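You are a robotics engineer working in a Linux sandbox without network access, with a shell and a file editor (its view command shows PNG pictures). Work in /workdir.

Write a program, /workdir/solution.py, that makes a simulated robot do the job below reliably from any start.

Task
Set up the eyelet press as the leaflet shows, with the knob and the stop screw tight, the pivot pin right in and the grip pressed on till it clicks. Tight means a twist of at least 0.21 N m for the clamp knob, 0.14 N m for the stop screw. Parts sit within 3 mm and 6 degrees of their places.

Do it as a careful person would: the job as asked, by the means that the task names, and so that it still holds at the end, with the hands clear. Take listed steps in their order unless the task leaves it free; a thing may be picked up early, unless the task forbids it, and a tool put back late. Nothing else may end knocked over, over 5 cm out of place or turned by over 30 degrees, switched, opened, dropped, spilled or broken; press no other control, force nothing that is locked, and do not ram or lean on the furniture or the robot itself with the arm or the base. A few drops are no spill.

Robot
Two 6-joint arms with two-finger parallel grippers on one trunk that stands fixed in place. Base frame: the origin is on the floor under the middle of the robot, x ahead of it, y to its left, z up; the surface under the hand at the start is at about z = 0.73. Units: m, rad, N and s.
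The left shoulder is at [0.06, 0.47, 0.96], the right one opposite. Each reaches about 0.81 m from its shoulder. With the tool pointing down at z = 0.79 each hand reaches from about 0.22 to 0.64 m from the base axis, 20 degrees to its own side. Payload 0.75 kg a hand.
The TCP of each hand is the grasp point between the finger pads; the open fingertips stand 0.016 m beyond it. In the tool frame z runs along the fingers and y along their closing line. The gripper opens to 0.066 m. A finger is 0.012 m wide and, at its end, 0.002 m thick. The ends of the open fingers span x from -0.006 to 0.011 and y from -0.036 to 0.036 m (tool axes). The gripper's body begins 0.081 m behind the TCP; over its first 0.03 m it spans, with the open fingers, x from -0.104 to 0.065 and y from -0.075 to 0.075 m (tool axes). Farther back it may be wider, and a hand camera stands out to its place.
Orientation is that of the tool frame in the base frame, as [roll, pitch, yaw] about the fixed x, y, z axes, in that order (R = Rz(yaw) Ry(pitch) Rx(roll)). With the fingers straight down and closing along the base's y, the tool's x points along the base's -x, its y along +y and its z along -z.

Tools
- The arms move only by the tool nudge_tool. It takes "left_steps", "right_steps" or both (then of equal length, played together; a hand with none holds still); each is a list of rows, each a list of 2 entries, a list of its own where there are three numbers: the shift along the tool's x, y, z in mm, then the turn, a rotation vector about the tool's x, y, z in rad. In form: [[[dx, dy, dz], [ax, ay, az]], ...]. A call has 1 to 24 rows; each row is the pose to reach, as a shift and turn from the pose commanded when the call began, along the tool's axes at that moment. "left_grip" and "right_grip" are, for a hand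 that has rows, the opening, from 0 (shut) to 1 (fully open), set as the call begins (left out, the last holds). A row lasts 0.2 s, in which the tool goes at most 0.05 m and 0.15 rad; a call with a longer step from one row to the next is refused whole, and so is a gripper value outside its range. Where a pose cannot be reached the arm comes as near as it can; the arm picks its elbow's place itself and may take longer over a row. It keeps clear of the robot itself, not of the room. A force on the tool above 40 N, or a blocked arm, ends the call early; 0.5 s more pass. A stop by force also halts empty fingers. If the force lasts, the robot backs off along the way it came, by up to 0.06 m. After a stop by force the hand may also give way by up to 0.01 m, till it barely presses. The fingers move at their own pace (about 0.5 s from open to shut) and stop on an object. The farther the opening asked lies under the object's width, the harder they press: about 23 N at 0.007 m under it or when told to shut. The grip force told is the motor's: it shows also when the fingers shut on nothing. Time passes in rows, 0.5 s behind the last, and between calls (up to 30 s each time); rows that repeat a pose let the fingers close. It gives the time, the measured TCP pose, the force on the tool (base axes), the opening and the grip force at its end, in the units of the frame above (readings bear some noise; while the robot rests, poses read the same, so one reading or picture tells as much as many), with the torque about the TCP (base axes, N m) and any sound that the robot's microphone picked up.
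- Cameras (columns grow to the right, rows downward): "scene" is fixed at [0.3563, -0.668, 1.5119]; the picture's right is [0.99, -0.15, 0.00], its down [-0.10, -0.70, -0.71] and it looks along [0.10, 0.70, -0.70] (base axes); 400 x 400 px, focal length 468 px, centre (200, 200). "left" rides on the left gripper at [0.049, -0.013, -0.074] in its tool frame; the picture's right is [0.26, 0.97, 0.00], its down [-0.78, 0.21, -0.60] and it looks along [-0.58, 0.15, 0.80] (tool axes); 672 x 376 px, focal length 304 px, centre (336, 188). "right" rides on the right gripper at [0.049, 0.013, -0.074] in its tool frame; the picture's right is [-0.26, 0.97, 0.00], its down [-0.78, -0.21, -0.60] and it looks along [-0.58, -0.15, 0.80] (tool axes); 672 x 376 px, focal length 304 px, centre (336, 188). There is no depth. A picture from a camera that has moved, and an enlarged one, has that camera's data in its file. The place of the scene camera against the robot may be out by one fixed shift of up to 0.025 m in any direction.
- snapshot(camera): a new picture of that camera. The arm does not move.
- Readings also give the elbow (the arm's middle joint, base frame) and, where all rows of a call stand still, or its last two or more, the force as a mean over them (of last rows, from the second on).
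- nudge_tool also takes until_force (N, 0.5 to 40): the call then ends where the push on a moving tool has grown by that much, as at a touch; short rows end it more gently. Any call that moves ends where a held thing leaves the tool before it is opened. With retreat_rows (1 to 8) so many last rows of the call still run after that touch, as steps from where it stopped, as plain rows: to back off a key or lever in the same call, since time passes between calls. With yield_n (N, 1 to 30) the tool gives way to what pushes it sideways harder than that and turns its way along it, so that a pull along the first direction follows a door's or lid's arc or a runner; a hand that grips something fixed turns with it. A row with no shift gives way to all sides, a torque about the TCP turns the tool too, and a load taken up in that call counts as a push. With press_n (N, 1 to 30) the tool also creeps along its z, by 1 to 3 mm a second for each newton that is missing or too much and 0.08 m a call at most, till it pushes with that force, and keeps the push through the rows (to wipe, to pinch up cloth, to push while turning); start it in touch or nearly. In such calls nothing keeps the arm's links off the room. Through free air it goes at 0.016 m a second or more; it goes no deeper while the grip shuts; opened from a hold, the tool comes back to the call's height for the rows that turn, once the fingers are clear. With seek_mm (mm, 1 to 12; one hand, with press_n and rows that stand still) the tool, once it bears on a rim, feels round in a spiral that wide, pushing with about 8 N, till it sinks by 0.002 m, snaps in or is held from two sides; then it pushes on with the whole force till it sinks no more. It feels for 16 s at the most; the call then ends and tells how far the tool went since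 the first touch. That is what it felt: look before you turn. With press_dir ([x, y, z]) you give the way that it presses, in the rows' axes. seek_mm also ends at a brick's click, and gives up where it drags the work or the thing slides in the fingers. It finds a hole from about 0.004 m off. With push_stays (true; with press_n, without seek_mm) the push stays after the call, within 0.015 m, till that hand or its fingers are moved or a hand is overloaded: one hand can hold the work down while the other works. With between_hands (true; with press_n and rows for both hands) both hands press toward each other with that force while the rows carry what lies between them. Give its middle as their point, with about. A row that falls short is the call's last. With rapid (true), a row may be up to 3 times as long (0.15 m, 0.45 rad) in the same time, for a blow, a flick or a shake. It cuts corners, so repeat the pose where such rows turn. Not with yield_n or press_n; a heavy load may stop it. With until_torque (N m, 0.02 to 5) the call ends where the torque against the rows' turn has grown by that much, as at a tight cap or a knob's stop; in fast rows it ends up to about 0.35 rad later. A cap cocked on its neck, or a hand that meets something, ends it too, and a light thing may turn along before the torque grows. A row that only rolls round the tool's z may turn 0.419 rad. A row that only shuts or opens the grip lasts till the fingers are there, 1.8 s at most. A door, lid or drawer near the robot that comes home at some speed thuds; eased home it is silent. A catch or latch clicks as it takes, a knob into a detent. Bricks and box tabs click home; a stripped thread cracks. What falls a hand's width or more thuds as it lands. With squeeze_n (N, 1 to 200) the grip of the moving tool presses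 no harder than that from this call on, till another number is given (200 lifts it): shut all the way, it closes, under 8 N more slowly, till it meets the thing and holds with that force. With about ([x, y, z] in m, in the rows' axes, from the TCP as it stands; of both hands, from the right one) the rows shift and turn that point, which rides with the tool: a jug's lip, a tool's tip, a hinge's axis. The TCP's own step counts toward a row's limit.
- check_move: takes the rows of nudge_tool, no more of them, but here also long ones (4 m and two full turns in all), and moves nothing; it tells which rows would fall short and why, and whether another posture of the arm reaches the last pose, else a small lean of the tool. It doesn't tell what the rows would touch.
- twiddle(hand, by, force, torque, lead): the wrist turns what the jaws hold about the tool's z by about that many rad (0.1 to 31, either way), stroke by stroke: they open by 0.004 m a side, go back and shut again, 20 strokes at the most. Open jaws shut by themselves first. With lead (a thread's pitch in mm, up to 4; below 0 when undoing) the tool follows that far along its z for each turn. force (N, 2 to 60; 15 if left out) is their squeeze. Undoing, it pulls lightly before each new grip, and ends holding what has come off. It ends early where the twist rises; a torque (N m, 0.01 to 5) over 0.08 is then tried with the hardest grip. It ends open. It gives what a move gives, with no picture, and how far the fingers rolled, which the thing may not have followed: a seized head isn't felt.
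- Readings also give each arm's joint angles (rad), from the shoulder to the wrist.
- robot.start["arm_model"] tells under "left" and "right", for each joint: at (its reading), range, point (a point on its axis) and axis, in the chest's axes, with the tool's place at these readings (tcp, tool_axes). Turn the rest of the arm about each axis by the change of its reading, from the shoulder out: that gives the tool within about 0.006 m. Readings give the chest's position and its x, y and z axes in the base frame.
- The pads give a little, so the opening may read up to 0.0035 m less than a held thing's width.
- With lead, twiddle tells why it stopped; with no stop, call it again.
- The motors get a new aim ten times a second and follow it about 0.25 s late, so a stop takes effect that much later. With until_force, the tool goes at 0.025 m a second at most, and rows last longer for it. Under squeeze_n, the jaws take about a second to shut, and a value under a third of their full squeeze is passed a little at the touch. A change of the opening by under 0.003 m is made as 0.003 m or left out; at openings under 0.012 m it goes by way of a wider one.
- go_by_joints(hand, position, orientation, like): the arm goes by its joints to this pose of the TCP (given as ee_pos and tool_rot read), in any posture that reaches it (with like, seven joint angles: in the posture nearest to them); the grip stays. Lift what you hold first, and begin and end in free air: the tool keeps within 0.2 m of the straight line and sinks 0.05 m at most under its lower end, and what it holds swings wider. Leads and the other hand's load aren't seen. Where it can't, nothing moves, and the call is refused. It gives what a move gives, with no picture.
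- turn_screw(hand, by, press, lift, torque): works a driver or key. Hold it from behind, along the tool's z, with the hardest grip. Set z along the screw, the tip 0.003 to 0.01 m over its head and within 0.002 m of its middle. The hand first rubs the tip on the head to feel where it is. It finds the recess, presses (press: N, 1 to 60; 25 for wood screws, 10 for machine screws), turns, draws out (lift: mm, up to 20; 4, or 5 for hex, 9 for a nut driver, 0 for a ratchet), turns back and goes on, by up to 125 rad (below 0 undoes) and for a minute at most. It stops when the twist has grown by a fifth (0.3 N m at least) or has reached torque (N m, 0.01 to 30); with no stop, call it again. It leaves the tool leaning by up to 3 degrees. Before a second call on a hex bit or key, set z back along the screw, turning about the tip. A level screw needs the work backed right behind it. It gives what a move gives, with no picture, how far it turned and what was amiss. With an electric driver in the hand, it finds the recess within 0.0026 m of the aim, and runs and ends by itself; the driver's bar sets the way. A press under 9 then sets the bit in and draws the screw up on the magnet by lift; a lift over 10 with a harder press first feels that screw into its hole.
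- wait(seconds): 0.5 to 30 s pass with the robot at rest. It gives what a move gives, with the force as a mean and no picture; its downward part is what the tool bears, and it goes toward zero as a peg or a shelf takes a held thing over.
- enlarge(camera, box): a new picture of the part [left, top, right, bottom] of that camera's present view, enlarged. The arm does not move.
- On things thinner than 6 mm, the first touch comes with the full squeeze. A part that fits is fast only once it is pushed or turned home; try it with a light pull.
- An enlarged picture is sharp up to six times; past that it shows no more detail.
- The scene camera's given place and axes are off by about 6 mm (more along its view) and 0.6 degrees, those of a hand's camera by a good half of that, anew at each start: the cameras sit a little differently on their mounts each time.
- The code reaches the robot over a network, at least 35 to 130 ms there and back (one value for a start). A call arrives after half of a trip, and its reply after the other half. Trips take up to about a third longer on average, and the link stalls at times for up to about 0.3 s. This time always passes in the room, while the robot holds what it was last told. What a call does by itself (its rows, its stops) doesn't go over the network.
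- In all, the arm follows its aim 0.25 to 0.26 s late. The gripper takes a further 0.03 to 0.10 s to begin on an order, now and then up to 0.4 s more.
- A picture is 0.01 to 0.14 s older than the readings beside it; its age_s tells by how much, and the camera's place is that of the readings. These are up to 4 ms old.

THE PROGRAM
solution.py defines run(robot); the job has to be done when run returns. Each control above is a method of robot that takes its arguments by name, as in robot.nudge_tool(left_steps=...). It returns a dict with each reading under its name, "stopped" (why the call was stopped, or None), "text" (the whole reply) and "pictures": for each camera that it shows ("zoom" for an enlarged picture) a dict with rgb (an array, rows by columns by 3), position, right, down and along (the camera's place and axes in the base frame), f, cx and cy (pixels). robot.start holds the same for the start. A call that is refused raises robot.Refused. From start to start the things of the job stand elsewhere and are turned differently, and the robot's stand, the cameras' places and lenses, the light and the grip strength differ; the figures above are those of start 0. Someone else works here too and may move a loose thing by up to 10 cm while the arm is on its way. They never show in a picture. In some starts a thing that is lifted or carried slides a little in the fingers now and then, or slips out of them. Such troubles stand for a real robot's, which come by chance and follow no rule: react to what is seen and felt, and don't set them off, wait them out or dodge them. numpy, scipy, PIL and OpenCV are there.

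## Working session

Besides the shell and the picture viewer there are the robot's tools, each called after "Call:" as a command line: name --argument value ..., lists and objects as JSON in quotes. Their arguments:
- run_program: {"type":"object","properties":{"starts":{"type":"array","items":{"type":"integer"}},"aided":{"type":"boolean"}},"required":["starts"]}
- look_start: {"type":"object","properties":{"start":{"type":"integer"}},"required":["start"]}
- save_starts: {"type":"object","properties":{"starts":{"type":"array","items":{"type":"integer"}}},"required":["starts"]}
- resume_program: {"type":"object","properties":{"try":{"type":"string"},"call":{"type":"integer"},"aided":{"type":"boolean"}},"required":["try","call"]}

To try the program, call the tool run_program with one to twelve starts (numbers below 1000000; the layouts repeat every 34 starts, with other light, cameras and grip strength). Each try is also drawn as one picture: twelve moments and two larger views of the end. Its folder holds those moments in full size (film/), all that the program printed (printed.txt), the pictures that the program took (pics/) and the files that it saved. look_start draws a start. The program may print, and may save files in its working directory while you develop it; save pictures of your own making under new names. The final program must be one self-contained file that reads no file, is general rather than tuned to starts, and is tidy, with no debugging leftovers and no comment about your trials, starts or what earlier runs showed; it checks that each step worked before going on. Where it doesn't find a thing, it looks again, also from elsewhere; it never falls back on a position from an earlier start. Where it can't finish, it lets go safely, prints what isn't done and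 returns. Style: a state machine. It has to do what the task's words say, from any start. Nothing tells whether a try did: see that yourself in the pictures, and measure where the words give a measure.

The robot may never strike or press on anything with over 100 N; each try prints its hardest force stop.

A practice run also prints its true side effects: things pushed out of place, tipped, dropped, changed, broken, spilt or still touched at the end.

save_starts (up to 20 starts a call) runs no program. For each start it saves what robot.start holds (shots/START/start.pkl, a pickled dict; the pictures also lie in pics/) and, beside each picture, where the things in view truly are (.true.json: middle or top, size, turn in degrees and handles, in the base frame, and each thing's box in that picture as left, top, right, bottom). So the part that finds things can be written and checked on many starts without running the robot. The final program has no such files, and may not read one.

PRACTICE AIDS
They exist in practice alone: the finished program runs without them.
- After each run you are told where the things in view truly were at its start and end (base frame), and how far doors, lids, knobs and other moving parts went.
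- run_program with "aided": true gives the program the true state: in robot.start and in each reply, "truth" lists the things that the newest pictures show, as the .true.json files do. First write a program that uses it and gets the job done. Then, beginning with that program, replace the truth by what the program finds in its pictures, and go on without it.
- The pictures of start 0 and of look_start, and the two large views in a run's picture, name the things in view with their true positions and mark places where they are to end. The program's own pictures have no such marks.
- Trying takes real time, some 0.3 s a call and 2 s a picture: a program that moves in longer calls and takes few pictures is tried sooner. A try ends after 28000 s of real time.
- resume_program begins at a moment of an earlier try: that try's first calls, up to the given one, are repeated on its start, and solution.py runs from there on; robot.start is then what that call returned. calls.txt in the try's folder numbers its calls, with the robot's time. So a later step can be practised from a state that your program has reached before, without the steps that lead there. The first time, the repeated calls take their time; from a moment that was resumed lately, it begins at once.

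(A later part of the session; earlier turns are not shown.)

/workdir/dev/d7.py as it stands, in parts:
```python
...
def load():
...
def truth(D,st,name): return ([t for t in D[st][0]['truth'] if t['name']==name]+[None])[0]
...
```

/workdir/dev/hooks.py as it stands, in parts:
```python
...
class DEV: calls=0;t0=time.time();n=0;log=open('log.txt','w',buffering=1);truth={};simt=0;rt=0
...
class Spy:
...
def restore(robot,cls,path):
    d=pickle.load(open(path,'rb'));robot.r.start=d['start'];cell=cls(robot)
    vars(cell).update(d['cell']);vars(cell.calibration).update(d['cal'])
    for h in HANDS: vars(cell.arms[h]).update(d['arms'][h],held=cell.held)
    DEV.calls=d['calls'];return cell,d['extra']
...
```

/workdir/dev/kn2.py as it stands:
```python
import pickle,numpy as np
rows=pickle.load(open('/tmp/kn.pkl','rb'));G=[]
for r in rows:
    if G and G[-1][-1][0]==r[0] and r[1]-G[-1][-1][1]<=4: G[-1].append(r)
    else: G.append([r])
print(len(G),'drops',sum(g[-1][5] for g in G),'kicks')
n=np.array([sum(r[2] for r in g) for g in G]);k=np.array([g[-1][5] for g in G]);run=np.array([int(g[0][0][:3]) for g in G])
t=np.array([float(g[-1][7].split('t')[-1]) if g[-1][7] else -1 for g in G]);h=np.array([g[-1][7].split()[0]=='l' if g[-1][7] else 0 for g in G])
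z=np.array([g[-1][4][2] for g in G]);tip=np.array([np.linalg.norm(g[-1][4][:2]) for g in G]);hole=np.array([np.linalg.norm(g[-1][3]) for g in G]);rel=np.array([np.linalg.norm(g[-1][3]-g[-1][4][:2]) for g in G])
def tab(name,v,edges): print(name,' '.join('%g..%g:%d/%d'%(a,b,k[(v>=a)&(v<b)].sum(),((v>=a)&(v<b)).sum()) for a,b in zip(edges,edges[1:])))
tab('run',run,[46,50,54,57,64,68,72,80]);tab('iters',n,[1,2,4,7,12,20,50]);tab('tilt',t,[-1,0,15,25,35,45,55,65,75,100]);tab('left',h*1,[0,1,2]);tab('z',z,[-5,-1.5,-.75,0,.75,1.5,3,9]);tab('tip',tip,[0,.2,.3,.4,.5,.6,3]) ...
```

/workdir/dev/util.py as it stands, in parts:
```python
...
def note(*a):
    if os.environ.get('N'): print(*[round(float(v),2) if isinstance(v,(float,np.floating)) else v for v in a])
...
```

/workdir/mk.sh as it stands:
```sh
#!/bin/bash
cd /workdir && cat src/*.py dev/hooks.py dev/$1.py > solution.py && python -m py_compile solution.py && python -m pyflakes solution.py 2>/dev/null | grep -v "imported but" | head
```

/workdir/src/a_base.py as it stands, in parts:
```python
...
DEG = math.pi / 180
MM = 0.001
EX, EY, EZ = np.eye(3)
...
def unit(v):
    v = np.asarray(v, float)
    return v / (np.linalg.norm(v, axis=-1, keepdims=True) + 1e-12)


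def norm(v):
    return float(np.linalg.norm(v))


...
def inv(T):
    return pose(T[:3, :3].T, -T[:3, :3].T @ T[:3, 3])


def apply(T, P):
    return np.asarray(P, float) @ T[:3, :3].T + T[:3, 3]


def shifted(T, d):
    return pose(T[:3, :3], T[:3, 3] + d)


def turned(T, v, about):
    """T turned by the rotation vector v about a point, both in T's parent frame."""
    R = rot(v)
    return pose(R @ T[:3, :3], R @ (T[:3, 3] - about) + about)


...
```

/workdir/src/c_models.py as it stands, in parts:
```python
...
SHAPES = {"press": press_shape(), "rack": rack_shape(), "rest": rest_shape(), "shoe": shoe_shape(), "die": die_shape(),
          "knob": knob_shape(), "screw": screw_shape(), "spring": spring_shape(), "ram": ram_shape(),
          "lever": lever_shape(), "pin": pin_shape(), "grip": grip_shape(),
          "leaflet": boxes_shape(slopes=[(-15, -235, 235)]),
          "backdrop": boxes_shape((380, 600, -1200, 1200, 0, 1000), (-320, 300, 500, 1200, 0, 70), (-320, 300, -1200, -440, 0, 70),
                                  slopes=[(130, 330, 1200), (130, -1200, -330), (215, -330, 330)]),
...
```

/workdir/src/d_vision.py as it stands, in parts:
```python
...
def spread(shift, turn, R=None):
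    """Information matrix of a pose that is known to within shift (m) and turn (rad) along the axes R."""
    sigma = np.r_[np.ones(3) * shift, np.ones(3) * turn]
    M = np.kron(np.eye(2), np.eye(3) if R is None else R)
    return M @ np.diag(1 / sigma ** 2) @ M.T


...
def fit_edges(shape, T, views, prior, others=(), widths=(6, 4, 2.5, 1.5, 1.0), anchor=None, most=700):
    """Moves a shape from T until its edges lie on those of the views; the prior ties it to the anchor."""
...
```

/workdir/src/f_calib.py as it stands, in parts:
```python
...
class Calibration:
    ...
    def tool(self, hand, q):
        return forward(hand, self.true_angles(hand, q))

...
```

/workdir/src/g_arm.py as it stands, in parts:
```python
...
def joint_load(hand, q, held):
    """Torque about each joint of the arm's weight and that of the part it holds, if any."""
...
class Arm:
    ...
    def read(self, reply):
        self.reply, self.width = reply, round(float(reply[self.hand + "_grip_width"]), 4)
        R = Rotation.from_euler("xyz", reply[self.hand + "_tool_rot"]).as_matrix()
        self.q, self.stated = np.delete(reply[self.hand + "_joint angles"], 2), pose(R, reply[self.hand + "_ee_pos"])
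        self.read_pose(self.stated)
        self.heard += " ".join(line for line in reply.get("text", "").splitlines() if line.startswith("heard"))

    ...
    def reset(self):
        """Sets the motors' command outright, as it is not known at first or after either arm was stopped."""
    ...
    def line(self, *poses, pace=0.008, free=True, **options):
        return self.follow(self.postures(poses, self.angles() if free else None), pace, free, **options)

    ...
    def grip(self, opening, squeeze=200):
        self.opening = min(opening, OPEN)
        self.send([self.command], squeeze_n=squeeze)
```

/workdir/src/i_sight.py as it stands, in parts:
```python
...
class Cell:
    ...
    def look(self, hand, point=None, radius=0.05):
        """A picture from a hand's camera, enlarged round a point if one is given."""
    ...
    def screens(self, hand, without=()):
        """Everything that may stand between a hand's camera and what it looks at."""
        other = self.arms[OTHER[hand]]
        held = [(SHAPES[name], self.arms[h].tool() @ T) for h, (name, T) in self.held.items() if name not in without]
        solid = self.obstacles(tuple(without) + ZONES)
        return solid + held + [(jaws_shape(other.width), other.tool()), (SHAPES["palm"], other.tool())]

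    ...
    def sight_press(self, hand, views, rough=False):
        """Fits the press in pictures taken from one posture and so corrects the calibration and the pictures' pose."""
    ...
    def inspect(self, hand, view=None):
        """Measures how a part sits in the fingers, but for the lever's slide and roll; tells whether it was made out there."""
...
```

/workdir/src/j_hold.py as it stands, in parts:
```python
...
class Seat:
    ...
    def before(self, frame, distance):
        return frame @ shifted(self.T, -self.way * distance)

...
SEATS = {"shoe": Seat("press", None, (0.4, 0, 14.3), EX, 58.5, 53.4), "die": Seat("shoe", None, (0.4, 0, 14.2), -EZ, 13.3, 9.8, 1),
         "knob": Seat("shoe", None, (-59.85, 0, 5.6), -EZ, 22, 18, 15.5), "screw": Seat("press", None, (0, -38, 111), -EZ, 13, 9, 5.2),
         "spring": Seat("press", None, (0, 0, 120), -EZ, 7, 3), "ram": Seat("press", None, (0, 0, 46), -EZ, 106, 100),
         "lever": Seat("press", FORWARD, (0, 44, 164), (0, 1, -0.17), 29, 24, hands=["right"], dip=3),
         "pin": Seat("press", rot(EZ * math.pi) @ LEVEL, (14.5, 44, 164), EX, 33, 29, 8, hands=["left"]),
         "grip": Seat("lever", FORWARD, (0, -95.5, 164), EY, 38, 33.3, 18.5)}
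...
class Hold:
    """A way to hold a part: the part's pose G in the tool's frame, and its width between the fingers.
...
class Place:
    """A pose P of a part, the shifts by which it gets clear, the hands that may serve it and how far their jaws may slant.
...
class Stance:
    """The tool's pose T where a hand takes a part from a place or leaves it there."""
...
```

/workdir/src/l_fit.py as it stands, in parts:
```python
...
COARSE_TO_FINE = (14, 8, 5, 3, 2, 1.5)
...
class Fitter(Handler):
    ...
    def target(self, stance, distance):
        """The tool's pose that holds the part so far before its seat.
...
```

```bash
cd /workdir && ls runs/072_start294/pics | wc -l; ls runs/072_start294/pics | grep png | sed -n '1,6p;100,106p'; ls runs/073_start294/pics | grep png | wc -l; ls runs/073_start294/film; sed -n '555,557p' runs/073_start294/calls.txt; grep -n -A14 "def shoe_shape" src/c_models.py | cut -c1-200
```

```text
296
378_left.png
379_zoom.png
384_right.png
385_zoom.png
391_left.png
392_zoom.png
747_zoom.png
754_zoom.png
757_zoom.png
758_right.png
763_zoom.png
764_zoom.png
765_right.png
259
00_776s.png
01_863s.png
02_914s.png
03_1014s.png
04_1131s.png
05_1195s.png
06_1332s.png
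07_1404s.png
08_1563s.png
09_1734s.png
10_1826s.png
11_1954s.png
555 1359.5 s enlarge
556 1360.8 s nudge_tool
557 1364.6 s nudge_tool
177:def shoe_shape():
178-    """Origin under the die's hole; x is the way it slides in."""
179-    s = Shape(0.8)
180-    w, nose, cut, top = V(14.88), V(19.93), V(2.82), V(9.53)
181-    tail = nose - 106
182-    s.prism([(tail, -w), (nose - cut, -w), (nose, cut - w), (nose, w - cut), (nose - cut, w), (tail, w)], 0, top)
183-    s.hole(V(6.38), top)
184-    s.hole(V(3.63), top, at(V(-60.02), 0))
185-    return s.done()
186-
187-
188-def rack_shape():
189-    s = Shape(1.5)
190-    top = V(10.86)
191-    s.prism(rect(-54, 54, -95, 95), 0, top)
```

```bash
cd /workdir && cat > solution.py <<'E'
import numpy as np, cv2
def run(robot):
    s=robot.start;h=max(('left','right'),key=lambda h:s[h+'_finger_force'])
    def tr(r):
        print([(t['name'][-4:],t['centre'],t['tilt']) for t in r.get('truth') or [] if t['name'] in('die shoe','eyelet die','clamp knob')])
    r=robot.snapshot(camera=h);tr(r);a=r['pictures'][h]['rgb']
    w=s[h+'_grip_width'];print(h,w,s[h+'_ft_force'])
    ims=[a]
    for d in (0.004,0.008,0.021):
        r=robot.nudge_tool(**{h+'_steps':[[[0,0,0],[0,0,0]]],h+'_grip':(w+d)/.066});print(r[h+'_grip_width'],[l for l in r['text'].split('\n') if l.startswith('heard')])
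        r=robot.snapshot(camera=h);tr(r);ims.append(r['pictures'][h]['rgb'])
    cv2.imwrite('m.png',np.vstack([np.hstack(ims[:2]),np.hstack(ims[2:])])[...,::-1])
E
```

```text
(no output)
```

Call:
resume_program --try "072_start294" --call 460 --aided true

```text
start 294: the program ran to its end; ended at 1200 s after 7 calls; force stops 0; side effects: none; picture: runs/074_start294/film.png
truly, at the start (base frame, m): die shoe middle [0.227, 0.089, 0.735], turned -101.0 degrees; eyelet die middle [0.228, 0.09, 0.752], turned 94.0 degrees; return spring middle [0.276, 0.256, 0.755], turned -16.0 degrees; press ram middle [0.38, 0.23, 0.797], turned -91.0 degrees; press lever middle [0.326, -0.269, 0.762], turned 124.0 degrees; pivot pin middle [0.277, -0.191, 0.755], turned -111.0 degrees; clamp knob middle [0.473, 0.208, 0.744], turned 37.0 degrees; stop screw middle [0.325, 0.107, 0.741], turned 143.0 degrees; lever grip middle [0.243, -0.29, 0.759], turned -111.0 degrees; eyelet press leaflet middle [0.529, -0.103, 0.863], turned -89.0 degrees; tooling rack middle [0.317, 0.204, 0.752], turned -91.0 degrees; lever rest middle [0.287, -0.259, 0.742], turned -111.0 degrees
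truly, at the end (base frame, m): die shoe middle [0.332, -0.075, 0.749], turned -90.0 degrees; eyelet die middle [0.365, -0.072, 0.762], turned 61.0 degrees; return spring middle [0.276, 0.256, 0.755], turned -16.0 degrees; press ram middle [0.38, 0.23, 0.797], turned -91.0 degrees; clamp knob middle [0.282, -0.002, 0.744], turned 0.0 degrees; lever grip middle [0.243, -0.29, 0.759], turned -111.0 degrees; lever rest middle [0.287, -0.259, 0.742], turned -111.0 degrees; eyelet press leaflet middle [0.529, -0.103, 0.863], turned -89.0 degrees; tooling rack middle [0.317, 0.204, 0.752], turned -91.0 degrees; board cover middle [0.319, -0.654, 0.743], turned 0.0 degrees
[('shoe', [0.333, -0.074, 0.75], 1), (' die', [0.366, -0.074, 0.757], 1), ('knob', [0.282, -0.002, 0.744], 90)]
left 0.0296 [0.5, -8.5, 1.0]
0.0335 []
[('shoe', [0.332, -0.075, 0.749], 0), (' die', [0.365, -0.072, 0.762], 18), ('knob', [0.282, -0.002, 0.744], 90)]
0.0376 []
[('shoe', [0.332, -0.075, 0.749], 0), (' die', [0.365, -0.072, 0.762], 18), ('knob', [0.282, -0.002, 0.744], 90)]
0.0505 []
[('shoe', [0.332, -0.075, 0.749], 0), (' die', [0.365, -0.072, 0.762], 18), ('knob', [0.282, -0.002, 0.744], 90)]
```

View /workdir/runs/074_start294/m.png

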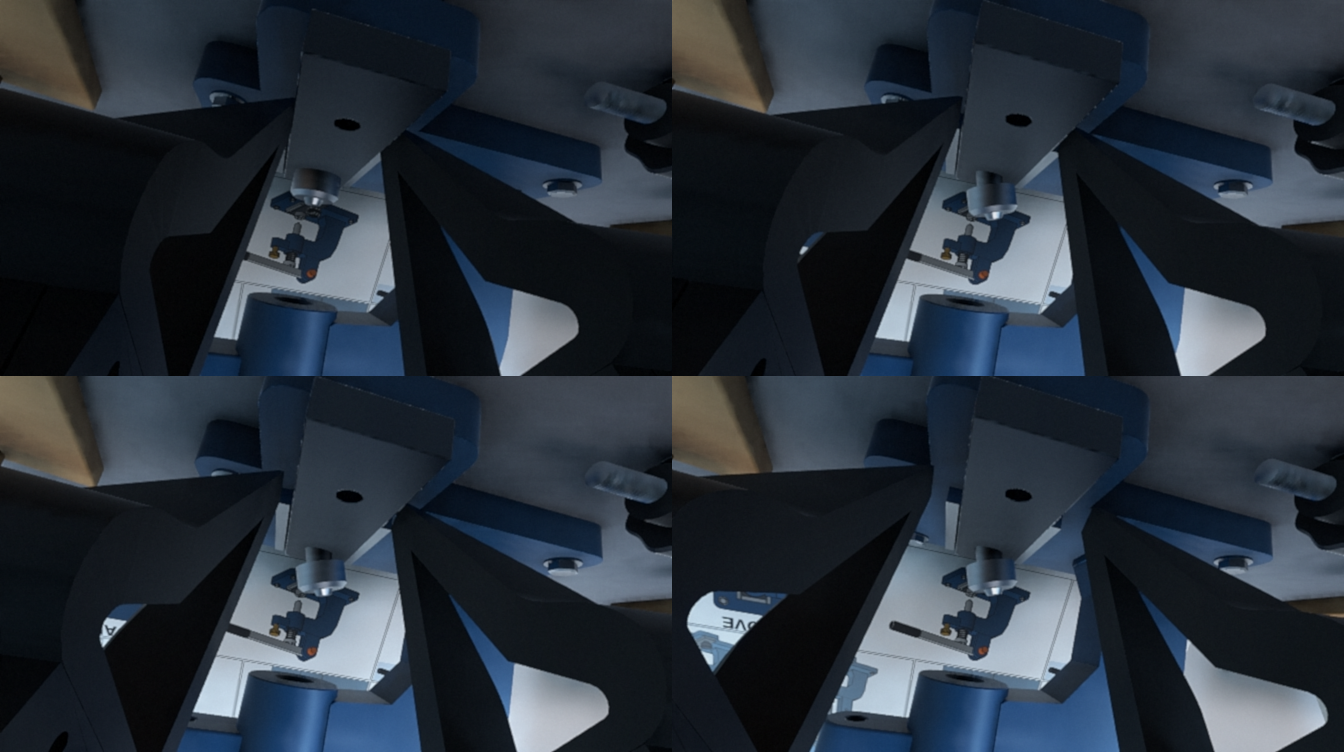

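```bash
cd /workdir && cat > solution.py <<'E'
import numpy as np, cv2
from scipy.spatial.transform import Rotation
def run(robot):
    s=robot.start;h=max(('left','right'),key=lambda h:s[h+'_finger_force'])
    R=Rotation.from_euler('xyz',s[h+'_tool_rot']).as_matrix()
    def tr():
        r=robot.snapshot(camera=h);d={t['name']:t for t in r['truth']}
        return [(round(d[n]['centre'][2]*1000)-740,d[n]['tilt']) if n in d else None for n in('die shoe','eyelet die')]
    def mv(dz,**k): return robot.nudge_tool(**{h+'_steps':[[(R.T@[0,0,dz]).tolist(),[0,0,0]]]*2},**k)
    w=s[h+'_grip_width']
    mv(-4);print(tr())
    for lift in [0]*12+[6]*4+[9]*12:
        if lift: mv(lift)
        a=tr()
        mv(0,**{h+'_grip':(w+.006)/.066});b=tr()
        print(lift,a,b,end='; ') if lift or a!=b else print('.',end='')
        if not b[1] or b[1][1]>4: break
        if lift: mv(-lift)
        mv(0,**{h+'_grip':0})
E
```

```text
(no output)
```

Call:
resume_program --try "072_start294" --call 460 --aided true

```text
start 294: the program ran to its end; ended at 1198 s after 5 calls; force stops 0; side effects: none; picture: runs/075_start294/film.png
truly, at the start (base frame, m): die shoe middle [0.227, 0.089, 0.735], turned -101.0 degrees; eyelet die middle [0.228, 0.09, 0.752], turned 94.0 degrees; return spring middle [0.276, 0.256, 0.755], turned -16.0 degrees; press ram middle [0.38, 0.23, 0.797], turned -91.0 degrees; press lever middle [0.326, -0.269, 0.762], turned 124.0 degrees; pivot pin middle [0.277, -0.191, 0.755], turned -111.0 degrees; clamp knob middle [0.473, 0.208, 0.744], turned 37.0 degrees; stop screw middle [0.325, 0.107, 0.741], turned 143.0 degrees; lever grip middle [0.243, -0.29, 0.759], turned -111.0 degrees; eyelet press leaflet middle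 [0.529, -0.103, 0.863], turned -89.0 degrees; tooling rack middle [0.317, 0.204, 0.752], turned -91.0 degrees; lever rest middle [0.287, -0.259, 0.742], turned -111.0 degrees
truly, at the end (base frame, m): die shoe middle [0.332, -0.074, 0.749], turned -90.0 degrees; eyelet die middle [0.368, -0.071, 0.762], turned 48.0 degrees; return spring middle [0.276, 0.256, 0.755], turned -16.0 degrees; press ram middle [0.38, 0.23, 0.797], turned -91.0 degrees; clamp knob middle [0.282, -0.002, 0.744], turned 0.0 degrees; lever grip middle [0.243, -0.29, 0.759], turned -111.0 degrees; lever rest middle [0.287, -0.259, 0.742], turned -111.0 degrees; eyelet press leaflet middle [0.529, -0.103, 0.863], turned -89.0 degrees; tooling rack middle [0.317, 0.204, 0.752], turned -91.0 degrees; board cover middle [0.319, -0.654, 0.743], turned 0.0 degrees
[(10, 1), (17, 1)]
0 [(10, 1), (17, 1)] [(9, 0), (22, 34)];
```

```bash
cd /workdir && sed -n '474,481p' runs/073_start294/calls.txt | tr '\n' ';'
```

```text
474 1226.4 s nudge_tool;475 1229.0 s nudge_tool;476 1230.4 s nudge_tool;477 1231.5 s nudge_tool;478 1232.2 s nudge_tool;479 1233.5 s nudge_tool;480 1236.3 s nudge_tool;481 1242.3 s nudge_tool;
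```

Call:
resume_program --try "073_start294" --call 478 --aided true

```text
start 294: the program ran to its end; ended at 1254 s after 33 calls; force stops 0; side effects: none; picture: runs/076_start294/film.png
truly, at the start (base frame, m): die shoe middle [0.227, 0.089, 0.735], turned -101.0 degrees; eyelet die middle [0.228, 0.09, 0.752], turned 94.0 degrees; return spring middle [0.276, 0.256, 0.755], turned -16.0 degrees; press ram middle [0.38, 0.23, 0.797], turned -91.0 degrees; press lever middle [0.326, -0.269, 0.762], turned 124.0 degrees; pivot pin middle [0.277, -0.191, 0.755], turned -111.0 degrees; clamp knob middle [0.473, 0.208, 0.744], turned 37.0 degrees; stop screw middle [0.325, 0.107, 0.741], turned 143.0 degrees; lever grip middle [0.243, -0.29, 0.759], turned -111.0 degrees; eyelet press leaflet middle [0.529, -0.103, 0.863], turned -89.0 degrees; tooling rack middle [0.317, 0.204, 0.752], turned -91.0 degrees; lever rest middle [0.287, -0.259, 0.742], turned -111.0 degrees
truly, at the end (base frame, m): die shoe middle [0.332, -0.074, 0.749], turned -91.0 degrees; press ram middle [0.38, 0.23, 0.797], turned -91.0 degrees; press lever middle [0.326, -0.269, 0.762], turned 124.0 degrees; pivot pin middle [0.277, -0.191, 0.755], turned -111.0 degrees; clamp knob middle [0.284, -0.001, 0.744], turned 0.0 degrees; lever grip middle [0.243, -0.29, 0.759], turned -111.0 degrees; lever rest middle [0.287, -0.259, 0.742], turned -111.0 degrees; eyelet press leaflet middle [0.529, -0.103, 0.863], turned -89.0 degrees; tooling rack middle [0.317, 0.204, 0.752], turned -91.0 degrees; board cover middle [0.319, -0.654, 0.743], turned 0.0 degrees
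[(9, 0), (16, 0)]
.......0 [(10, 2), (2, 97)] [(9, 0), (1, 90)];
```

```bash
cd /workdir && cat >> dev/kn2.py <<'E'
print()
for g in G: 
    for r in g: assert r[2]==1 or int(r[0][:3])<50
S=[g for g in G if int(g[0][0][:3])>=57];A=[r for g in S for r in g[2:]]
H=np.array([np.linalg.norm(r[3]) for r in A]);Tp=np.array([np.linalg.norm(r[4][:2]) for r in A]);Z=np.array([r[4][2] for r in A])
print(len(S),len(A),'rounds',np.percentile([len(g) for g in S],[25,50,75,90,100]))
for h in (.25,.3,.35,.45):
    print(h,[round(float(np.mean((H<h)&(Tp<t)&(Z<.6))),3) for t in (.42,.5,.6,.75,.9,9)])
D=np.array([r[4][:2]-r[3] for r in A]);print('tip-hole',D.mean(0),np.percentile(np.linalg.norm(D,axis=1),[25,50,75,90,97]))
print('hole',np.array([r[3] for r in A]).mean(0),np.array([r[3] for r in A]).std(0),'tip',np.array([r[4] for r in A]).mean(0),np.array([r[4] for r in A]).std(0))
E
python dev/kn2.py | tail -8; grep -n -i "fence\|rail\|guide" src/c_models.py | cut -c1-200; grep -n -A42 "def press_shape" src/c_models.py | cut -c1-170 | head -30
```

```text
iters 1..2:2/11 2..4:1/22 4..7:3/41 7..12:4/50 12..20:1/28 20..50:3/13
tilt -1..0:0/0 0..15:0/0 15..25:0/0 25..35:0/0 35..45:1/3 45..55:6/59 55..65:5/74 65..75:1/10 75..100:1/19
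left 0..1:3/22 1..2:11/143
z -5..-1.5:1/10 -1.5..-0.75:1/40 -0.75..0:2/37 0..0.75:2/46 0.75..1.5:5/17 1.5..3:3/14 3..9:0/1
tip 0..0.2:1/28 0.2..0.3:2/30 0.3..0.4:5/50 0.4..0.5:5/47 0.5..0.6:1/8 0.6..3:0/2
hole 0..0.2:2/12 0.2..0.3:0/26 0.3..0.4:1/34 0.4..0.5:3/20 0.5..0.6:3/25 0.6..0.8:3/26 0.8..3:2/22
rel 0..0.2:0/10 0.2..0.4:3/28 0.4..0.6:5/48 0.6..0.8:3/39 0.8..1:3/29 1..3:0/11

26:    rail = [(inner, top), (outer, top), (outer, high), (V(16.50), high), (inner, V(18.49))]
27:    s.prism(rail, near, far, ALONG_X)
28:    s.prism([(-y, z) for y, z in rail[::-1]], near, far, ALONG_X)
37:    guide, chin, ring, brim, seat = V(18.73), V(80.02), V(17.02), V(123.00), V(11.56)
40:    s.lathe([(0, chin), (guide, chin), (guide, deck), (ring, deck)])
41:    s.rod([(guide, chin), (guide, deck)])
7:def press_shape():
8-    """Origin on the bench under the ram; x is the way the shoe slides in, y points to the column."""
9-    s = Shape(1.5)
10-    w, front, back, r, top = 45.0, -50.0, 110.0, V(10.39), 14.0
11-    tw, tip, tr = V(27.05), V(-81.97), V(8.43)
12-    plate = (arc(r - w, front + r, r, 180, 270) + arc(w - r, front + r, r, 270, 360)
13-             + arc(w - r, back - r, r, 0, 90) + arc(r - w, back - r, r, 90, 180))
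14-    tongue = [(-w, tw)] + arc(tip + tr, tw - tr, tr, 90, 180) + arc(tip + tr, tr - tw, tr, 180, 270) + [(-w, -tw)]
15-    s.bevel = V(0.0521)
16-    s.prism(plate + tongue, V(0.2636), top, solid=False)
17-    s.slab(plate, -2, top)
18-    s.slab(tongue + [(0, 0)], -2, top)
19-    s.hole(V(3.24), top, at(V(-59.93), 0))
20-    bx, washer, thick = V(32.96), V(6.56), V(1.34)
21-    for y in (V(-37.98), V(97.91)):
22-        for x in (-bx, bx):
23-            s.lathe([(washer, top), (washer, top + thick), (0, top + thick)], at(x, y), 24)
24-            s.rod([(4.8, top), (4.8, top + 4.8)], at(x, y))
25-    inner, outer, near, far, high = V(15.42), V(21.10), V(-35.97), V(26.16), V(20.11)
26-    rail = [(inner, top), (outer, top), (outer, high), (V(16.50), high), (inner, V(18.49))]
27-    s.prism(rail, near, far, ALONG_X)
28-    s.prism([(-y, z) for y, z in rail[::-1]], near, far, ALONG_X)
29-    half, stop, rear, high = V(15.31), V(20.81), V(26.13), V(21.87)
30-    s.prism([(top, rear), (top, stop), (V(19.74), stop), (high, V(20.20)), (high, rear)], -half, half, ALONG_Y)
31-    deck, cw, neck, foot = V(120.05), V(14.97), V(12.58), V(46.94)
32-    spine = [(V(95.83), top), (V(90.01), V(79.75)), (V(81.91), V(106.04)), (V(60.47), deck)]
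33-    throat = [(neck, deck), (neck, V(84.09)), (V(37.93), V(81.83)), (V(51.92), V(65.97)), (V(53.95), V(35.10)), (foot, top)]
34-    s.prism(spine + throat, -cw, cw, ALONG_X, solid=False)
35-    for piece in (spine + throat[3:5], spine[2:] + throat[:3], spine[2:] + throat[2:4], spine[:2] + throat[4:]):
36-        s.slab(piece, -cw, cw, ALONG_X)Traceback (most recent call last):
  File "/workdir/dev/kn2.py", line 14, in <module>
    for r in g: assert r[2]==1 or int(r[0][:3])<50
                       ^^^^^^^^^^^^^^^^^^^^^^^^^^^
AssertionError
```

```bash
cd /workdir && sed -i 's/for r in g: assert.*/pass/' dev/kn2.py && python dev/kn2.py | tail -7
```

```text
69 801 rounds [ 8.  11.  18.  23.2 40. ]
0.25 [0.017, 0.024, 0.026, 0.04, 0.047, 0.08]
0.3 [0.024, 0.032, 0.039, 0.056, 0.072, 0.121]
0.35 [0.029, 0.041, 0.055, 0.082, 0.104, 0.164]
0.45 [0.04, 0.061, 0.085, 0.12, 0.149, 0.248]
tip-hole [ 0.18709114 -0.09404494] [0.63324561 0.9625487  1.44013888 1.92317446 2.3286262 ]
hole [-0.17498127  0.08529338] [0.44798456 0.58605812] tip [ 0.01210986 -0.00875156 -0.15565543] [0.61333123 0.80367675 1.20484513]
```

```bash
cd /workdir && cat > dev/t16.py <<'E'
def run(robot):
    robot=Spy(robot);now=robot.r.start;R='/workdir/runs/073_start294/'
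    c,_=restore(robot,Job,R+'state_end.pkl');DEV.cell=c;DEV.calls=0
    P=c.calibration.press;h='left';arm=c.arms[h];c.held.clear();c.way_out={}
    for n in('shoe','die'): c.things[n]=SEATS[n].before(P,0)
    c.things.pop('knob',None);c.placed={'shoe','die'}
    for a in c.arms.values(): a.read(now);a.knocks=0;a.opening=a.told=a.width
    arm.opening=arm.told=0
    c.held[h]=('knob',inv(arm.tool())@SEATS['knob'].before(P,.0127))
    arm.reset()
    c.sight_press(h,[c.look(h)]);c.inspect(h);c.inspect(h)
    press=P=c.calibration.press;thread=SEATS['knob'].T[:3,3]
    for n in('shoe','die'): c.things[n]=SEATS[n].before(P,0)
    st=Stance(h,Hold(c.held[h][1],.027),arm.tool(),Place(SEATS['knob'].before(P,.013),[EZ*.01],seated=True))
    prior=spread((0.003,0.001,0.0002),(0.002,0.002,0.02),press[:3,:3]);rng=np.random.default_rng(SEED)
    def meas(held=True):
        views=[c.look(h,apply(press,(-0.04,0,0.02)),0.055)]
        if held: c.inspect(h,views[0])
        foot=fit_edges(SHAPES['press'],press,views,spread(0.002,0.005),c.screens(h,['press']),COARSE_TO_FINE[1:]).T
        shoe=fit_edges(SHAPES['shoe'],foot@SEATS['shoe'].T,views,prior,c.screens(h,['shoe']),COARSE_TO_FINE[1:])
        hole=(apply(shoe.T,(-0.06,0,0))-apply(foot,thread))*(1,1,0)
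        K=arm.tool()@c.held[h][1] if held else fit_edges(SHAPES['knob'],SEATS['knob'].before(foot,.0062),views,spread(0.002,(0.02,.02,.6)),c.screens(h,['knob']),COARSE_TO_FINE[1:]).T
        return hole,K[:3,3]-apply(foot,thread),K[:3,2]@foot[:3,:3]/DEG
    f=lambda v:' '.join('%5.2f'%x for x in v);Q=press[:3,:3]/MM;out=open('res.txt','w',buffering=1)
    for trial in range(N):
        hover=rng.choice(HOVERS)*MM
        for k in range(rng.integers(1,4)):
            T=c.target(st,hover);arm.line(shifted(T,EZ*0.002),T,free=False,pace=0.004)
            hole,tip,tilt=meas();arm.drift=arm.drift-0.35*(tip-EZ*hover+unit(hole)*.0005)
        d0=dict(DEV.truth['eyelet die']);G=c.held.pop(h)[1];c.things['knob']=SEATS['knob'].before(P,.0062);arm.heard=''
        arm.grip(.046)
        hole2,tip2,tilt2=meas(False);d1=DEV.truth['eyelet die']
        print(trial,'hole',f((hole@Q)[:2]),'tip',f(tip@Q),'tilt',f(tilt[:2]),'| dh',f(((hole2-hole)@Q)[:2]),'k',f(tip2@Q),f(tilt2[:2]),'die',d0['tilt'],d1['tilt'],DEV.truth['clamp knob']['tilt'],arm.heard[:20],file=out)
        if norm(hole2)>.002: break
        T=shifted(c.target(st,.0062),(0,0,0));arm.line(T,free=False,pace=.004);arm.grip(0)
        c.held[h]=('knob',G);del c.things['knob']
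        T2=turned(T,EZ*14*DEG,(T@G)[:3,3]);arm.line(T2,shifted(T2,EZ*.007),shifted(T,EZ*.007),free=False,pace=.003)
        c.inspect(h)
SEED,N,HOVERS=0,40,(10,11.5,13,14.5)
E
./mk.sh t16
```

```text
(no output)
```

Call:
resume_program --try "073_start294" --call 555 --aided true

```text
start 294: the program crashed; ended at 1367 s after 10 calls; force stops 0; side effects: none; picture: runs/077_start294/film.png
truly, at the start (base frame, m): die shoe middle [0.227, 0.089, 0.735], turned -101.0 degrees; eyelet die middle [0.228, 0.09, 0.752], turned 94.0 degrees; return spring middle [0.276, 0.256, 0.755], turned -16.0 degrees; press ram middle [0.38, 0.23, 0.797], turned -91.0 degrees; press lever middle [0.326, -0.269, 0.762], turned 124.0 degrees; pivot pin middle [0.277, -0.191, 0.755], turned -111.0 degrees; clamp knob middle [0.473, 0.208, 0.744], turned 37.0 degrees; stop screw middle [0.325, 0.107, 0.741], turned 143.0 degrees; lever grip middle [0.243, -0.29, 0.759], turned -111.0 degrees; eyelet press leaflet middle [0.529, -0.103, 0.863], turned -89.0 degrees; tooling rack middle [0.317, 0.204, 0.752], turned -91.0 degrees; lever rest middle [0.287, -0.259, 0.742], turned -111.0 degrees
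truly, at the end (base frame, m): die shoe middle [0.332, -0.074, 0.749], turned -91.0 degrees; eyelet die middle [0.365, -0.075, 0.756], turned 138.0 degrees; press ram middle [0.38, 0.23, 0.797], turned -91.0 degrees; press lever middle [0.326, -0.269, 0.762], turned 124.0 degrees; pivot pin middle [0.277, -0.191, 0.755], turned -111.0 degrees; clamp knob middle [0.306, -0.074, 0.761], turned -48.0 degrees; lever grip middle [0.243, -0.29, 0.759], turned -111.0 degrees; lever rest middle [0.287, -0.259, 0.742], turned -111.0 degrees; eyelet press leaflet middle [0.529, -0.103, 0.863], turned -89.0 degrees; tooling rack middle [0.317, 0.204, 0.752], turned -91.0 degrees; board cover middle [0.319, -0.654, 0.743], turned 0.0 degrees
Traceback (most recent call last):
  File "solution.py", line 3295, in run
    T=shifted(c.target(st,.0062),(0,0,0));arm.line(T,free=False,pace=.004);arm.grip(0)
              ~~~~~~~~^^^^^^^^^^
  File "solution.py", line 2464, in target
    arm, name = self.arms[stance.hand], self.held[stance.hand][0]
                                        ~~~~~~~~~^^^^^^^^^^^^^
KeyError: 'left'
```

```bash
cd /workdir && cat runs/077_start294/res.txt; python - <<'E'
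s=open('dev/t16.py').read()
s=s.replace("        T=shifted(c.target(st,.0062),(0,0,0));arm.line(T,free=False,pace=.004);arm.grip(0)\n        c.held[h]=('knob',G);del c.things['knob']\n","        c.held[h]=('knob',G);del c.things['knob']\n        T=c.target(st,.0062);arm.line(T,free=False,pace=.004);arm.grip(0)\n")
open('dev/t16.py','w').write(s)
E
./mk.sh t16
```

```text
0 hole  1.17  0.76 tip  0.51 -0.37 13.31 tilt -0.12 -0.32 | dh -1.87 -0.02 k  0.09 -0.16  6.43 -0.00  0.11 die 0 0 0 
```

Call:
resume_program --try "073_start294" --call 555 --aided true

```text
start 294: the program ran to its end; ended at 1602 s after 110 calls; force stops 0; side effects: none; picture: runs/078_start294/film.png
truly, at the start (base frame, m): die shoe middle [0.227, 0.089, 0.735], turned -101.0 degrees; eyelet die middle [0.228, 0.09, 0.752], turned 94.0 degrees; return spring middle [0.276, 0.256, 0.755], turned -16.0 degrees; press ram middle [0.38, 0.23, 0.797], turned -91.0 degrees; press lever middle [0.326, -0.269, 0.762], turned 124.0 degrees; pivot pin middle [0.277, -0.191, 0.755], turned -111.0 degrees; clamp knob middle [0.473, 0.208, 0.744], turned 37.0 degrees; stop screw middle [0.325, 0.107, 0.741], turned 143.0 degrees; lever grip middle [0.243, -0.29, 0.759], turned -111.0 degrees; eyelet press leaflet middle [0.529, -0.103, 0.863], turned -89.0 degrees; tooling rack middle [0.317, 0.204, 0.752], turned -91.0 degrees; lever rest middle [0.287, -0.259, 0.742], turned -111.0 degrees
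truly, at the end (base frame, m): die shoe middle [0.332, -0.075, 0.749], turned -89.0 degrees; eyelet die middle [0.361, -0.072, 0.762], turned 171.0 degrees; press ram middle [0.38, 0.23, 0.797], turned -91.0 degrees; press lever middle [0.326, -0.269, 0.762], turned 124.0 degrees; pivot pin middle [0.277, -0.191, 0.755], turned -111.0 degrees; clamp knob middle [0.306, -0.074, 0.761], turned 100.0 degrees; lever grip middle [0.243, -0.29, 0.759], turned -111.0 degrees; lever rest middle [0.287, -0.259, 0.742], turned -111.0 degrees; eyelet press leaflet middle [0.529, -0.103, 0.863], turned -89.0 degrees; tooling rack middle [0.317, 0.204, 0.752], turned -91.0 degrees; board cover middle [0.319, -0.654, 0.743], turned 0.0 degrees
```

```bash
cd /workdir && cat runs/078_start294/res.txt | tr -s ' '
```

```text
0 hole -0.27 0.80 tip 0.09 0.53 13.13 tilt -0.09 -0.45 | dh -0.29 -0.04 k 0.19 -0.17 6.45 -0.07 0.12 die 0 0 0 
1 hole -0.56 -0.44 tip 0.28 -1.15 12.22 tilt -0.02 -0.07 | dh 0.17 0.79 k 0.25 -0.29 6.40 0.02 0.07 die 0 34 0 
2 hole 0.07 0.74 tip 0.13 0.55 11.01 tilt -1.18 0.03 | dh -0.73 -0.05 k 0.11 -0.16 6.45 -0.00 0.00 die 34 34 0 
3 hole 0.08 -0.20 tip -0.33 -0.85 10.10 tilt 0.04 -0.07 | dh -1.07 0.02 k 0.25 -0.13 6.38 -0.01 -0.06 die 34 34 0 
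4 hole 0.02 -0.89 tip 0.84 -1.59 9.21 tilt -0.10 -0.05 | dh -0.37 0.31 k -0.79 0.06 6.75 0.27 0.34 die 34 34 0 
5 hole -0.82 0.20 tip 0.48 -0.20 13.40 tilt -0.06 -0.31 | dh -0.03 -0.02 k 0.07 -0.26 6.40 -0.01 0.23 die 34 34 0 
6 hole -0.45 0.32 tip 0.12 -0.55 14.17 tilt 0.04 -0.08 | dh 0.10 0.04 k 0.14 -0.09 6.33 0.12 -0.09 die 34 34 0 
7 hole 3.42 -0.39 tip -1.73 1.14 18.05 tilt 0.14 -0.47 | dh 0.03 0.15 k 0.67 -0.02 6.03 -0.36 -0.27 die 34 34 0 
```

```bash
cd /workdir && python - <<'E'
s=open('dev/t16.py').read()
s=s.replace("""        for k in range(rng.integers(1,4)):
""","""        want=press[:3,1]*(rng.choice((-1,1))*rng.uniform(.4,1.1)-.18)*MM;soft=trial%2
        for k in range(5):
""").replace("""arm.drift=arm.drift-0.35*(tip-EZ*hover+unit(hole)*.0005)
""","""e=tip-EZ*hover-want;arm.drift=arm.drift-0.35*e
            if abs(e@press[:3,0])<.0006 and .3<abs((tip@Q)[1]+.18)<1.5: break
        if soft: arm.grip(0,2);arm.grip(0,2);t0=tip;hole,tip,tilt=meas();note('soft',(tip-t0)@Q,arm.width,arm.reply['left_finger_force'])
""").replace("arm.grip(.046)","arm.grip(.046,2 if soft else 200)").replace("print(trial,'hole'","print('S' if soft else 'P','hole'").replace("if norm(hole2)>.002: break","if DEV.truth['clamp knob']['tilt']>20: break").replace("SEED,N,HOVERS=0,40,(10,11.5,13,14.5)","SEED,N,HOVERS=1,70,(12,13.5)")
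open('dev/t16.py','w').write(s)
E
./mk.sh t16; cat > dev/kn3.py <<'E'
import sys,numpy as np
R=[l.split() for l in open('/workdir/runs/%s/res.txt'%sys.argv[1])]
for m in 'PS':
    rows=sorted((float(r[6]),float(r[5]),float(r[7]),float(r[3]),float(r[14]),int(r[24])) for r in R if r[0]==m)
    print(m,' '.join('%.2f/%.1f/%.0f%s'%(y,x,z,'[h%.1f d%.1f%s]'%(h,d,' t%d'%t if t else '') if abs(d)>.15 or t else '') for y,x,z,h,d,t in rows))
print(len(R),np.median([[float(v) for v in r[16:19]] for r in R],axis=0),[r[23] for r in R][::6])
E
```

```text
(no output)
```

Call:
resume_program --try "073_start294" --call 555 --aided true

```text
start 294: the program crashed; ended at 2868 s after 626 calls; force stops 0; side effects: none; picture: runs/079_start294/film.png
truly, at the start (base frame, m): die shoe middle [0.227, 0.089, 0.735], turned -101.0 degrees; eyelet die middle [0.228, 0.09, 0.752], turned 94.0 degrees; return spring middle [0.276, 0.256, 0.755], turned -16.0 degrees; press ram middle [0.38, 0.23, 0.797], turned -91.0 degrees; press lever middle [0.326, -0.269, 0.762], turned 124.0 degrees; pivot pin middle [0.277, -0.191, 0.755], turned -111.0 degrees; clamp knob middle [0.473, 0.208, 0.744], turned 37.0 degrees; stop screw middle [0.325, 0.107, 0.741], turned 143.0 degrees; lever grip middle [0.243, -0.29, 0.759], turned -111.0 degrees; eyelet press leaflet middle [0.529, -0.103, 0.863], turned -89.0 degrees; tooling rack middle [0.317, 0.204, 0.752], turned -91.0 degrees; lever rest middle [0.287, -0.259, 0.742], turned -111.0 degrees
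truly, at the end (base frame, m): die shoe middle [0.332, -0.074, 0.749], turned -89.0 degrees; eyelet die middle [0.352, -0.314, 0.741], turned 75.0 degrees; press ram middle [0.38, 0.23, 0.797], turned -91.0 degrees; press lever middle [0.326, -0.269, 0.762], turned 124.0 degrees; pivot pin middle [0.277, -0.191, 0.755], turned -111.0 degrees; clamp knob middle [0.306, -0.074, 0.761], turned -154.0 degrees; stop screw middle [0.325, 0.107, 0.741], turned 143.0 degrees; lever grip middle [0.243, -0.29, 0.759], turned -111.0 degrees; lever rest middle [0.287, -0.259, 0.742], turned -111.0 degrees; eyelet press leaflet middle [0.529, -0.103, 0.863], turned -89.0 degrees; tooling rack middle [0.317, 0.204, 0.752], turned -91.0 degrees; board cover middle [0.319, -0.654, 0.743], turned 0.0 degrees
Traceback (most recent call last):
  File "solution.py", line 3289, in run
    T=c.target(st,hover);arm.line(shifted(T,EZ*0.002),T,free=False,pace=0.004)
                         ~~~~~~~~^^^^^^^^^^^^^^^^^^^^^^^^^^^^^^^^^^^^^^^^^^^^^
  File "solution.py", line 1193, in line
    return self.follow(self.postures(poses, self.angles() if free else None), pace, free, **options)
                       ~~~~~~~~~~~~~^^^^^^^^^^^^^^^^^^^^^^^^^^^^^^^^^^^^^^^^
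  File "solution.py", line 1187, in postures
    raise Trouble("the " + self.hand + " arm cannot follow a line")
<run_path>.Trouble: the left arm cannot follow a line
```

```bash
cd /workdir && python dev/kn3.py 079_start294; grep soft runs/079_start294/log.txt | head -4
```

```text
P -29.89/56.3/14[h0.2 d-1.2] -20.18/22.7/14[h0.7 d0.3] -1.82/0.7/12 -1.61/28.1/17 -1.54/0.5/15 -1.49/-1.0/14[h-0.7 d0.2] -1.48/-0.0/12[h-0.8 d0.9] -0.69/-0.1/14 -0.31/1.9/12 0.19/-0.2/13 0.21/-0.0/6 0.25/-3.7/9 0.26/0.2/11 0.56/-3.7/8 0.84/0.4/13[h-1.3 d1.2] 1.36/-1.9/11
S -3.03/1.4/12[h-0.2 d0.2] -1.24/-0.8/14[h-0.8 d0.2] -1.22/0.1/11 -0.92/0.3/11[h0.8 d-0.9] -0.61/-0.3/14[h0.3 d-0.6] -0.03/-0.3/8 0.07/9.1/15 0.62/-2.9/9 0.94/0.1/11 1.12/-7.9/16 1.23/-0.4/13 1.26/-3.4/16 1.67/-5.2/12 1.87/-8.7/14[h-0.2 d-0.2] 2.26/12.8/23[h0.4 d-0.3]
31 [-0.14  0.    6.41] ['0', '60', '60', '60', '60', '60']
[25] soft [-0.18  0.01 -0.28] 0.0272 4.2
[62] soft [-0.14  0.45 -0.14] 0.0272 4.3
[91] soft [-0.64  0.86 -0.71] 0.0275 4.2
[123] soft [ 0.15 -0.28 -0.35] 0.0272 4.8
```

```bash
cd /workdir && python - <<'E'
s=open('dev/t16.py').read()
s=s[:s.index("    for trial in range(N):")]+'''    for trial in range(10):
        T=c.target(st,.013);arm.line(shifted(T,EZ*0.002),T,free=False,pace=0.004)
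        hole,tip,tilt=meas();arm.drift=arm.drift-0.35*(tip-EZ*.013);L=[tip];H=[hole]
        for sq in (200,2,2,200):
            arm.grip(0,sq);m=meas();L.append(m[1]);H.append(m[0])
        g=lambda v:' '.join('%.1f'%x for x in v@Q)
        print(g(tip),'|',' | '.join(g(b-a) for a,b in zip(L,L[1:])),'hx',*['%.1f'%(x@Q)[0] for x in H],file=out)
SEED=0
'''
open('dev/t17.py','w').write(s)
E
./mk.sh t17
```

```text
(no output)
```

Call:
resume_program --try "073_start294" --call 555 --aided true

```text
start 294: the program ran to its end; ended at 1432 s after 104 calls; force stops 0; side effects: ep knob is still touched; picture: runs/080_start294/film.png
truly, at the start (base frame, m): die shoe middle [0.227, 0.089, 0.735], turned -101.0 degrees; eyelet die middle [0.228, 0.09, 0.752], turned 94.0 degrees; return spring middle [0.276, 0.256, 0.755], turned -16.0 degrees; press ram middle [0.38, 0.23, 0.797], turned -91.0 degrees; press lever middle [0.326, -0.269, 0.762], turned 124.0 degrees; pivot pin middle [0.277, -0.191, 0.755], turned -111.0 degrees; clamp knob middle [0.473, 0.208, 0.744], turned 37.0 degrees; stop screw middle [0.325, 0.107, 0.741], turned 143.0 degrees; lever grip middle [0.243, -0.29, 0.759], turned -111.0 degrees; eyelet press leaflet middle [0.529, -0.103, 0.863], turned -89.0 degrees; tooling rack middle [0.317, 0.204, 0.752], turned -91.0 degrees; lever rest middle [0.287, -0.259, 0.742], turned -111.0 degrees
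truly, at the end (base frame, m): die shoe middle [0.332, -0.074, 0.749], turned -91.0 degrees; eyelet die middle [0.365, -0.075, 0.756], turned 138.0 degrees; press ram middle [0.38, 0.23, 0.797], turned -91.0 degrees; press lever middle [0.326, -0.269, 0.762], turned 124.0 degrees; pivot pin middle [0.277, -0.191, 0.755], turned -111.0 degrees; clamp knob middle [0.305, -0.074, 0.767], turned -48.0 degrees; lever grip middle [0.243, -0.29, 0.759], turned -111.0 degrees; lever rest middle [0.287, -0.259, 0.742], turned -111.0 degrees; eyelet press leaflet middle [0.529, -0.103, 0.863], turned -89.0 degrees; tooling rack middle [0.317, 0.204, 0.752], turned -91.0 degrees; board cover middle [0.319, -0.654, 0.743], turned 0.0 degrees
```

```bash
cd /workdir && cat runs/080_start294/res.txt; ls runs/080_start294/pics | grep png | sed -n 8p
```

```text
-0.0 0.5 11.2 | 0.1 -0.0 -0.0 | 0.2 0.1 0.1 | 0.1 -0.1 -0.0 | 0.4 -0.6 -0.2 hx 0.4 0.5 1.3 -0.4 0.2
0.1 -1.2 9.8 | -0.3 0.1 0.1 | -0.2 0.7 -0.6 | -0.1 0.1 0.0 | 0.5 -0.3 0.2 hx 0.1 -0.0 -0.4 -0.1 -0.4
-0.3 0.1 10.4 | 0.1 -0.0 -0.0 | 0.1 -0.1 0.2 | -0.1 0.1 0.0 | -0.4 0.3 -0.7 hx -0.6 -0.7 -0.7 -0.9 -0.8
0.2 0.7 11.3 | -0.0 0.0 0.0 | 0.2 0.0 0.2 | -0.0 0.0 0.0 | -0.4 0.4 -0.8 hx -0.7 -0.7 0.9 1.0 -0.7
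-0.0 -0.5 13.9 | 0.0 0.0 -0.0 | 0.2 -1.0 0.5 | 0.1 0.0 -0.0 | 0.0 -0.1 -0.0 hx -0.8 -0.8 -0.3 -0.3 -0.3
1.1 -1.5 14.5 | 0.0 -0.1 0.0 | -0.2 0.4 0.1 | 0.1 -0.1 -0.0 | 0.1 -0.2 -0.0 hx 0.6 -0.2 0.4 0.4 0.1
0.1 0.7 12.5 | 0.0 -0.2 -0.0 | -0.6 0.2 -0.2 | 0.0 -0.0 -0.0 | 0.4 0.2 -0.1 hx -0.4 -0.3 -0.3 -0.3 -0.5
-0.8 0.7 10.9 | -0.0 0.3 -0.0 | 0.3 -0.5 0.4 | -0.1 0.2 0.1 | 0.3 -0.5 0.3 hx -1.0 -0.6 0.1 -0.1 -0.4
0.8 0.5 12.4 | -0.4 0.2 0.1 | -0.3 0.3 -0.6 | -0.0 0.2 0.0 | -0.1 -0.0 0.0 hx -0.3 -0.4 -0.7 -0.6 -0.6
-0.1 0.5 12.5 | 0.0 0.0 0.0 | 0.1 0.0 -0.0 | -0.0 0.0 0.0 | -0.1 -0.1 0.0 hx -0.7 -0.7 -0.8 -0.8 -0.8
629_zoom.png
```

```bash
cd /workdir; sed -n 1,40p src/f_calib.py | cut -c1-170; cat > dev/kn4.py <<'E'
import pickle,numpy as np,glob,os
src=''.join(open(f).read() for f in sorted(glob.glob('/workdir/src/*.py')));exec(src)
rows=pickle.load(open('/tmp/kn.pkl','rb'));G=[]
for r in rows:
    if G and G[-1][-1][0]==r[0] and r[1]-G[-1][-1][1]<=4: G[-1].append(r)
    else: G.append([r])
out=[]
for g in G:
    f='/workdir/runs/%s/moves.pkl'%g[0][0]
    if not os.path.exists(f) or int(g[0][0][:3])<50: continue
    M=[m for m in pickle.load(open(f,'rb')) if m['n']<=g[-1][1] and m['held'] and m['held'][0]=='knob']
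    if not M: continue
    m=M[-1];L=joint_load(m['hand'],m['q'],m['held'])
    sd=np.linalg.norm(np.array([r[4] for r in g[1:]]).std(0,ddof=1)) if len(g)>4 else np.nan
    out.append((abs(L[3]),abs(L[4]),m['q'][4],sd,len(g),g[-1][5] and g[-1][6]))
O=np.array(out,float)
for j,nm in enumerate(('L4','L5','q5')):
    o=O[np.argsort(O[:,j])]
    print(nm,' | '.join('%.2f-%.2f sd%.2f n%.0f k%d'%(p[0,j],p[-1,j],np.nanmedian(p[:,3]),p[:,4].mean(),p[:,5].sum()) for p in np.array_split(o,6)))
E
python dev/kn4.py
```

```text
# ------------------------------------------------------------- calibration

def twists(points, axes, about):
    """How a point moves and turns with each joint, one column a joint."""
    return np.vstack([np.cross(axes, about - points).T, axes.T])


class Calibration:
    """Joint offsets, camera mounts and the press's pose, learnt from the hand cameras' sights of the press."""

    def __init__(self):
        self.offset = {h: np.zeros(6) for h in HANDS}
        self.mount = dict(CAMERA)
        self.mount_seen = {h: (CAMERA[h], spread(0.003, 0.006)) for h in HANDS}
        self.recent = {h: [] for h in HANDS}
        self.press = None
        self.sights = []

    def true_angles(self, hand, q):
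        """Motor angles corrected by the offsets and by what the last sights near them left unexplained."""
        total, extra = 0.15, np.zeros(6)
        for age, (near, rest) in enumerate(self.recent[hand][::-1]):
            weight = 0.5 ** age * math.exp(-0.5 * (norm(q - near) / 0.3) ** 2)
            total, extra = total + weight, extra + weight * rest
        return q + self.offset[hand] + extra / total

    def motor_angles(self, hand, q):
        guess = q - self.offset[hand]
        return guess + q - self.true_angles(hand, guess)

    def tool(self, hand, q):
        return forward(hand, self.true_angles(hand, q))

    def _mismatch(self, hand, q, seen, cover):
        points, axes, tool = joint_frames(hand, q + self.offset[hand])
        camera = tool @ self.mount[hand]
        T = camera @ seen
        by_joints = twists(points, axes, T[:3, 3])
L4 0.06-0.31 sd1.53 n10 k2 | 0.31-0.39 sd1.32 n7 k2 | 0.40-0.46 sd1.53 n8 k0 | 0.46-0.48 sd1.34 n9 k0 | 0.48-0.52 sd1.65 n12 k2 | 0.53-0.56 sd1.58 n10 k3
L5 0.02-0.21 sd1.90 n8 k1 | 0.21-0.32 sd1.53 n9 k2 | 0.33-0.38 sd1.44 n9 k1 | 0.38-0.45 sd1.59 n10 k2 | 0.45-0.51 sd1.21 n9 k2 | 0.51-0.65 sd1.27 n12 k1
q5 0.34-0.73 sd1.79 n8 k1 | 0.73-0.99 sd1.53 n14 k2 | 1.02-1.26 sd1.56 n7 k2 | 1.26-1.50 sd1.30 n7 k1 | 1.50-1.68 sd1.39 n10 k1 | 1.68-2.01 sd1.29 n10 k2
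```

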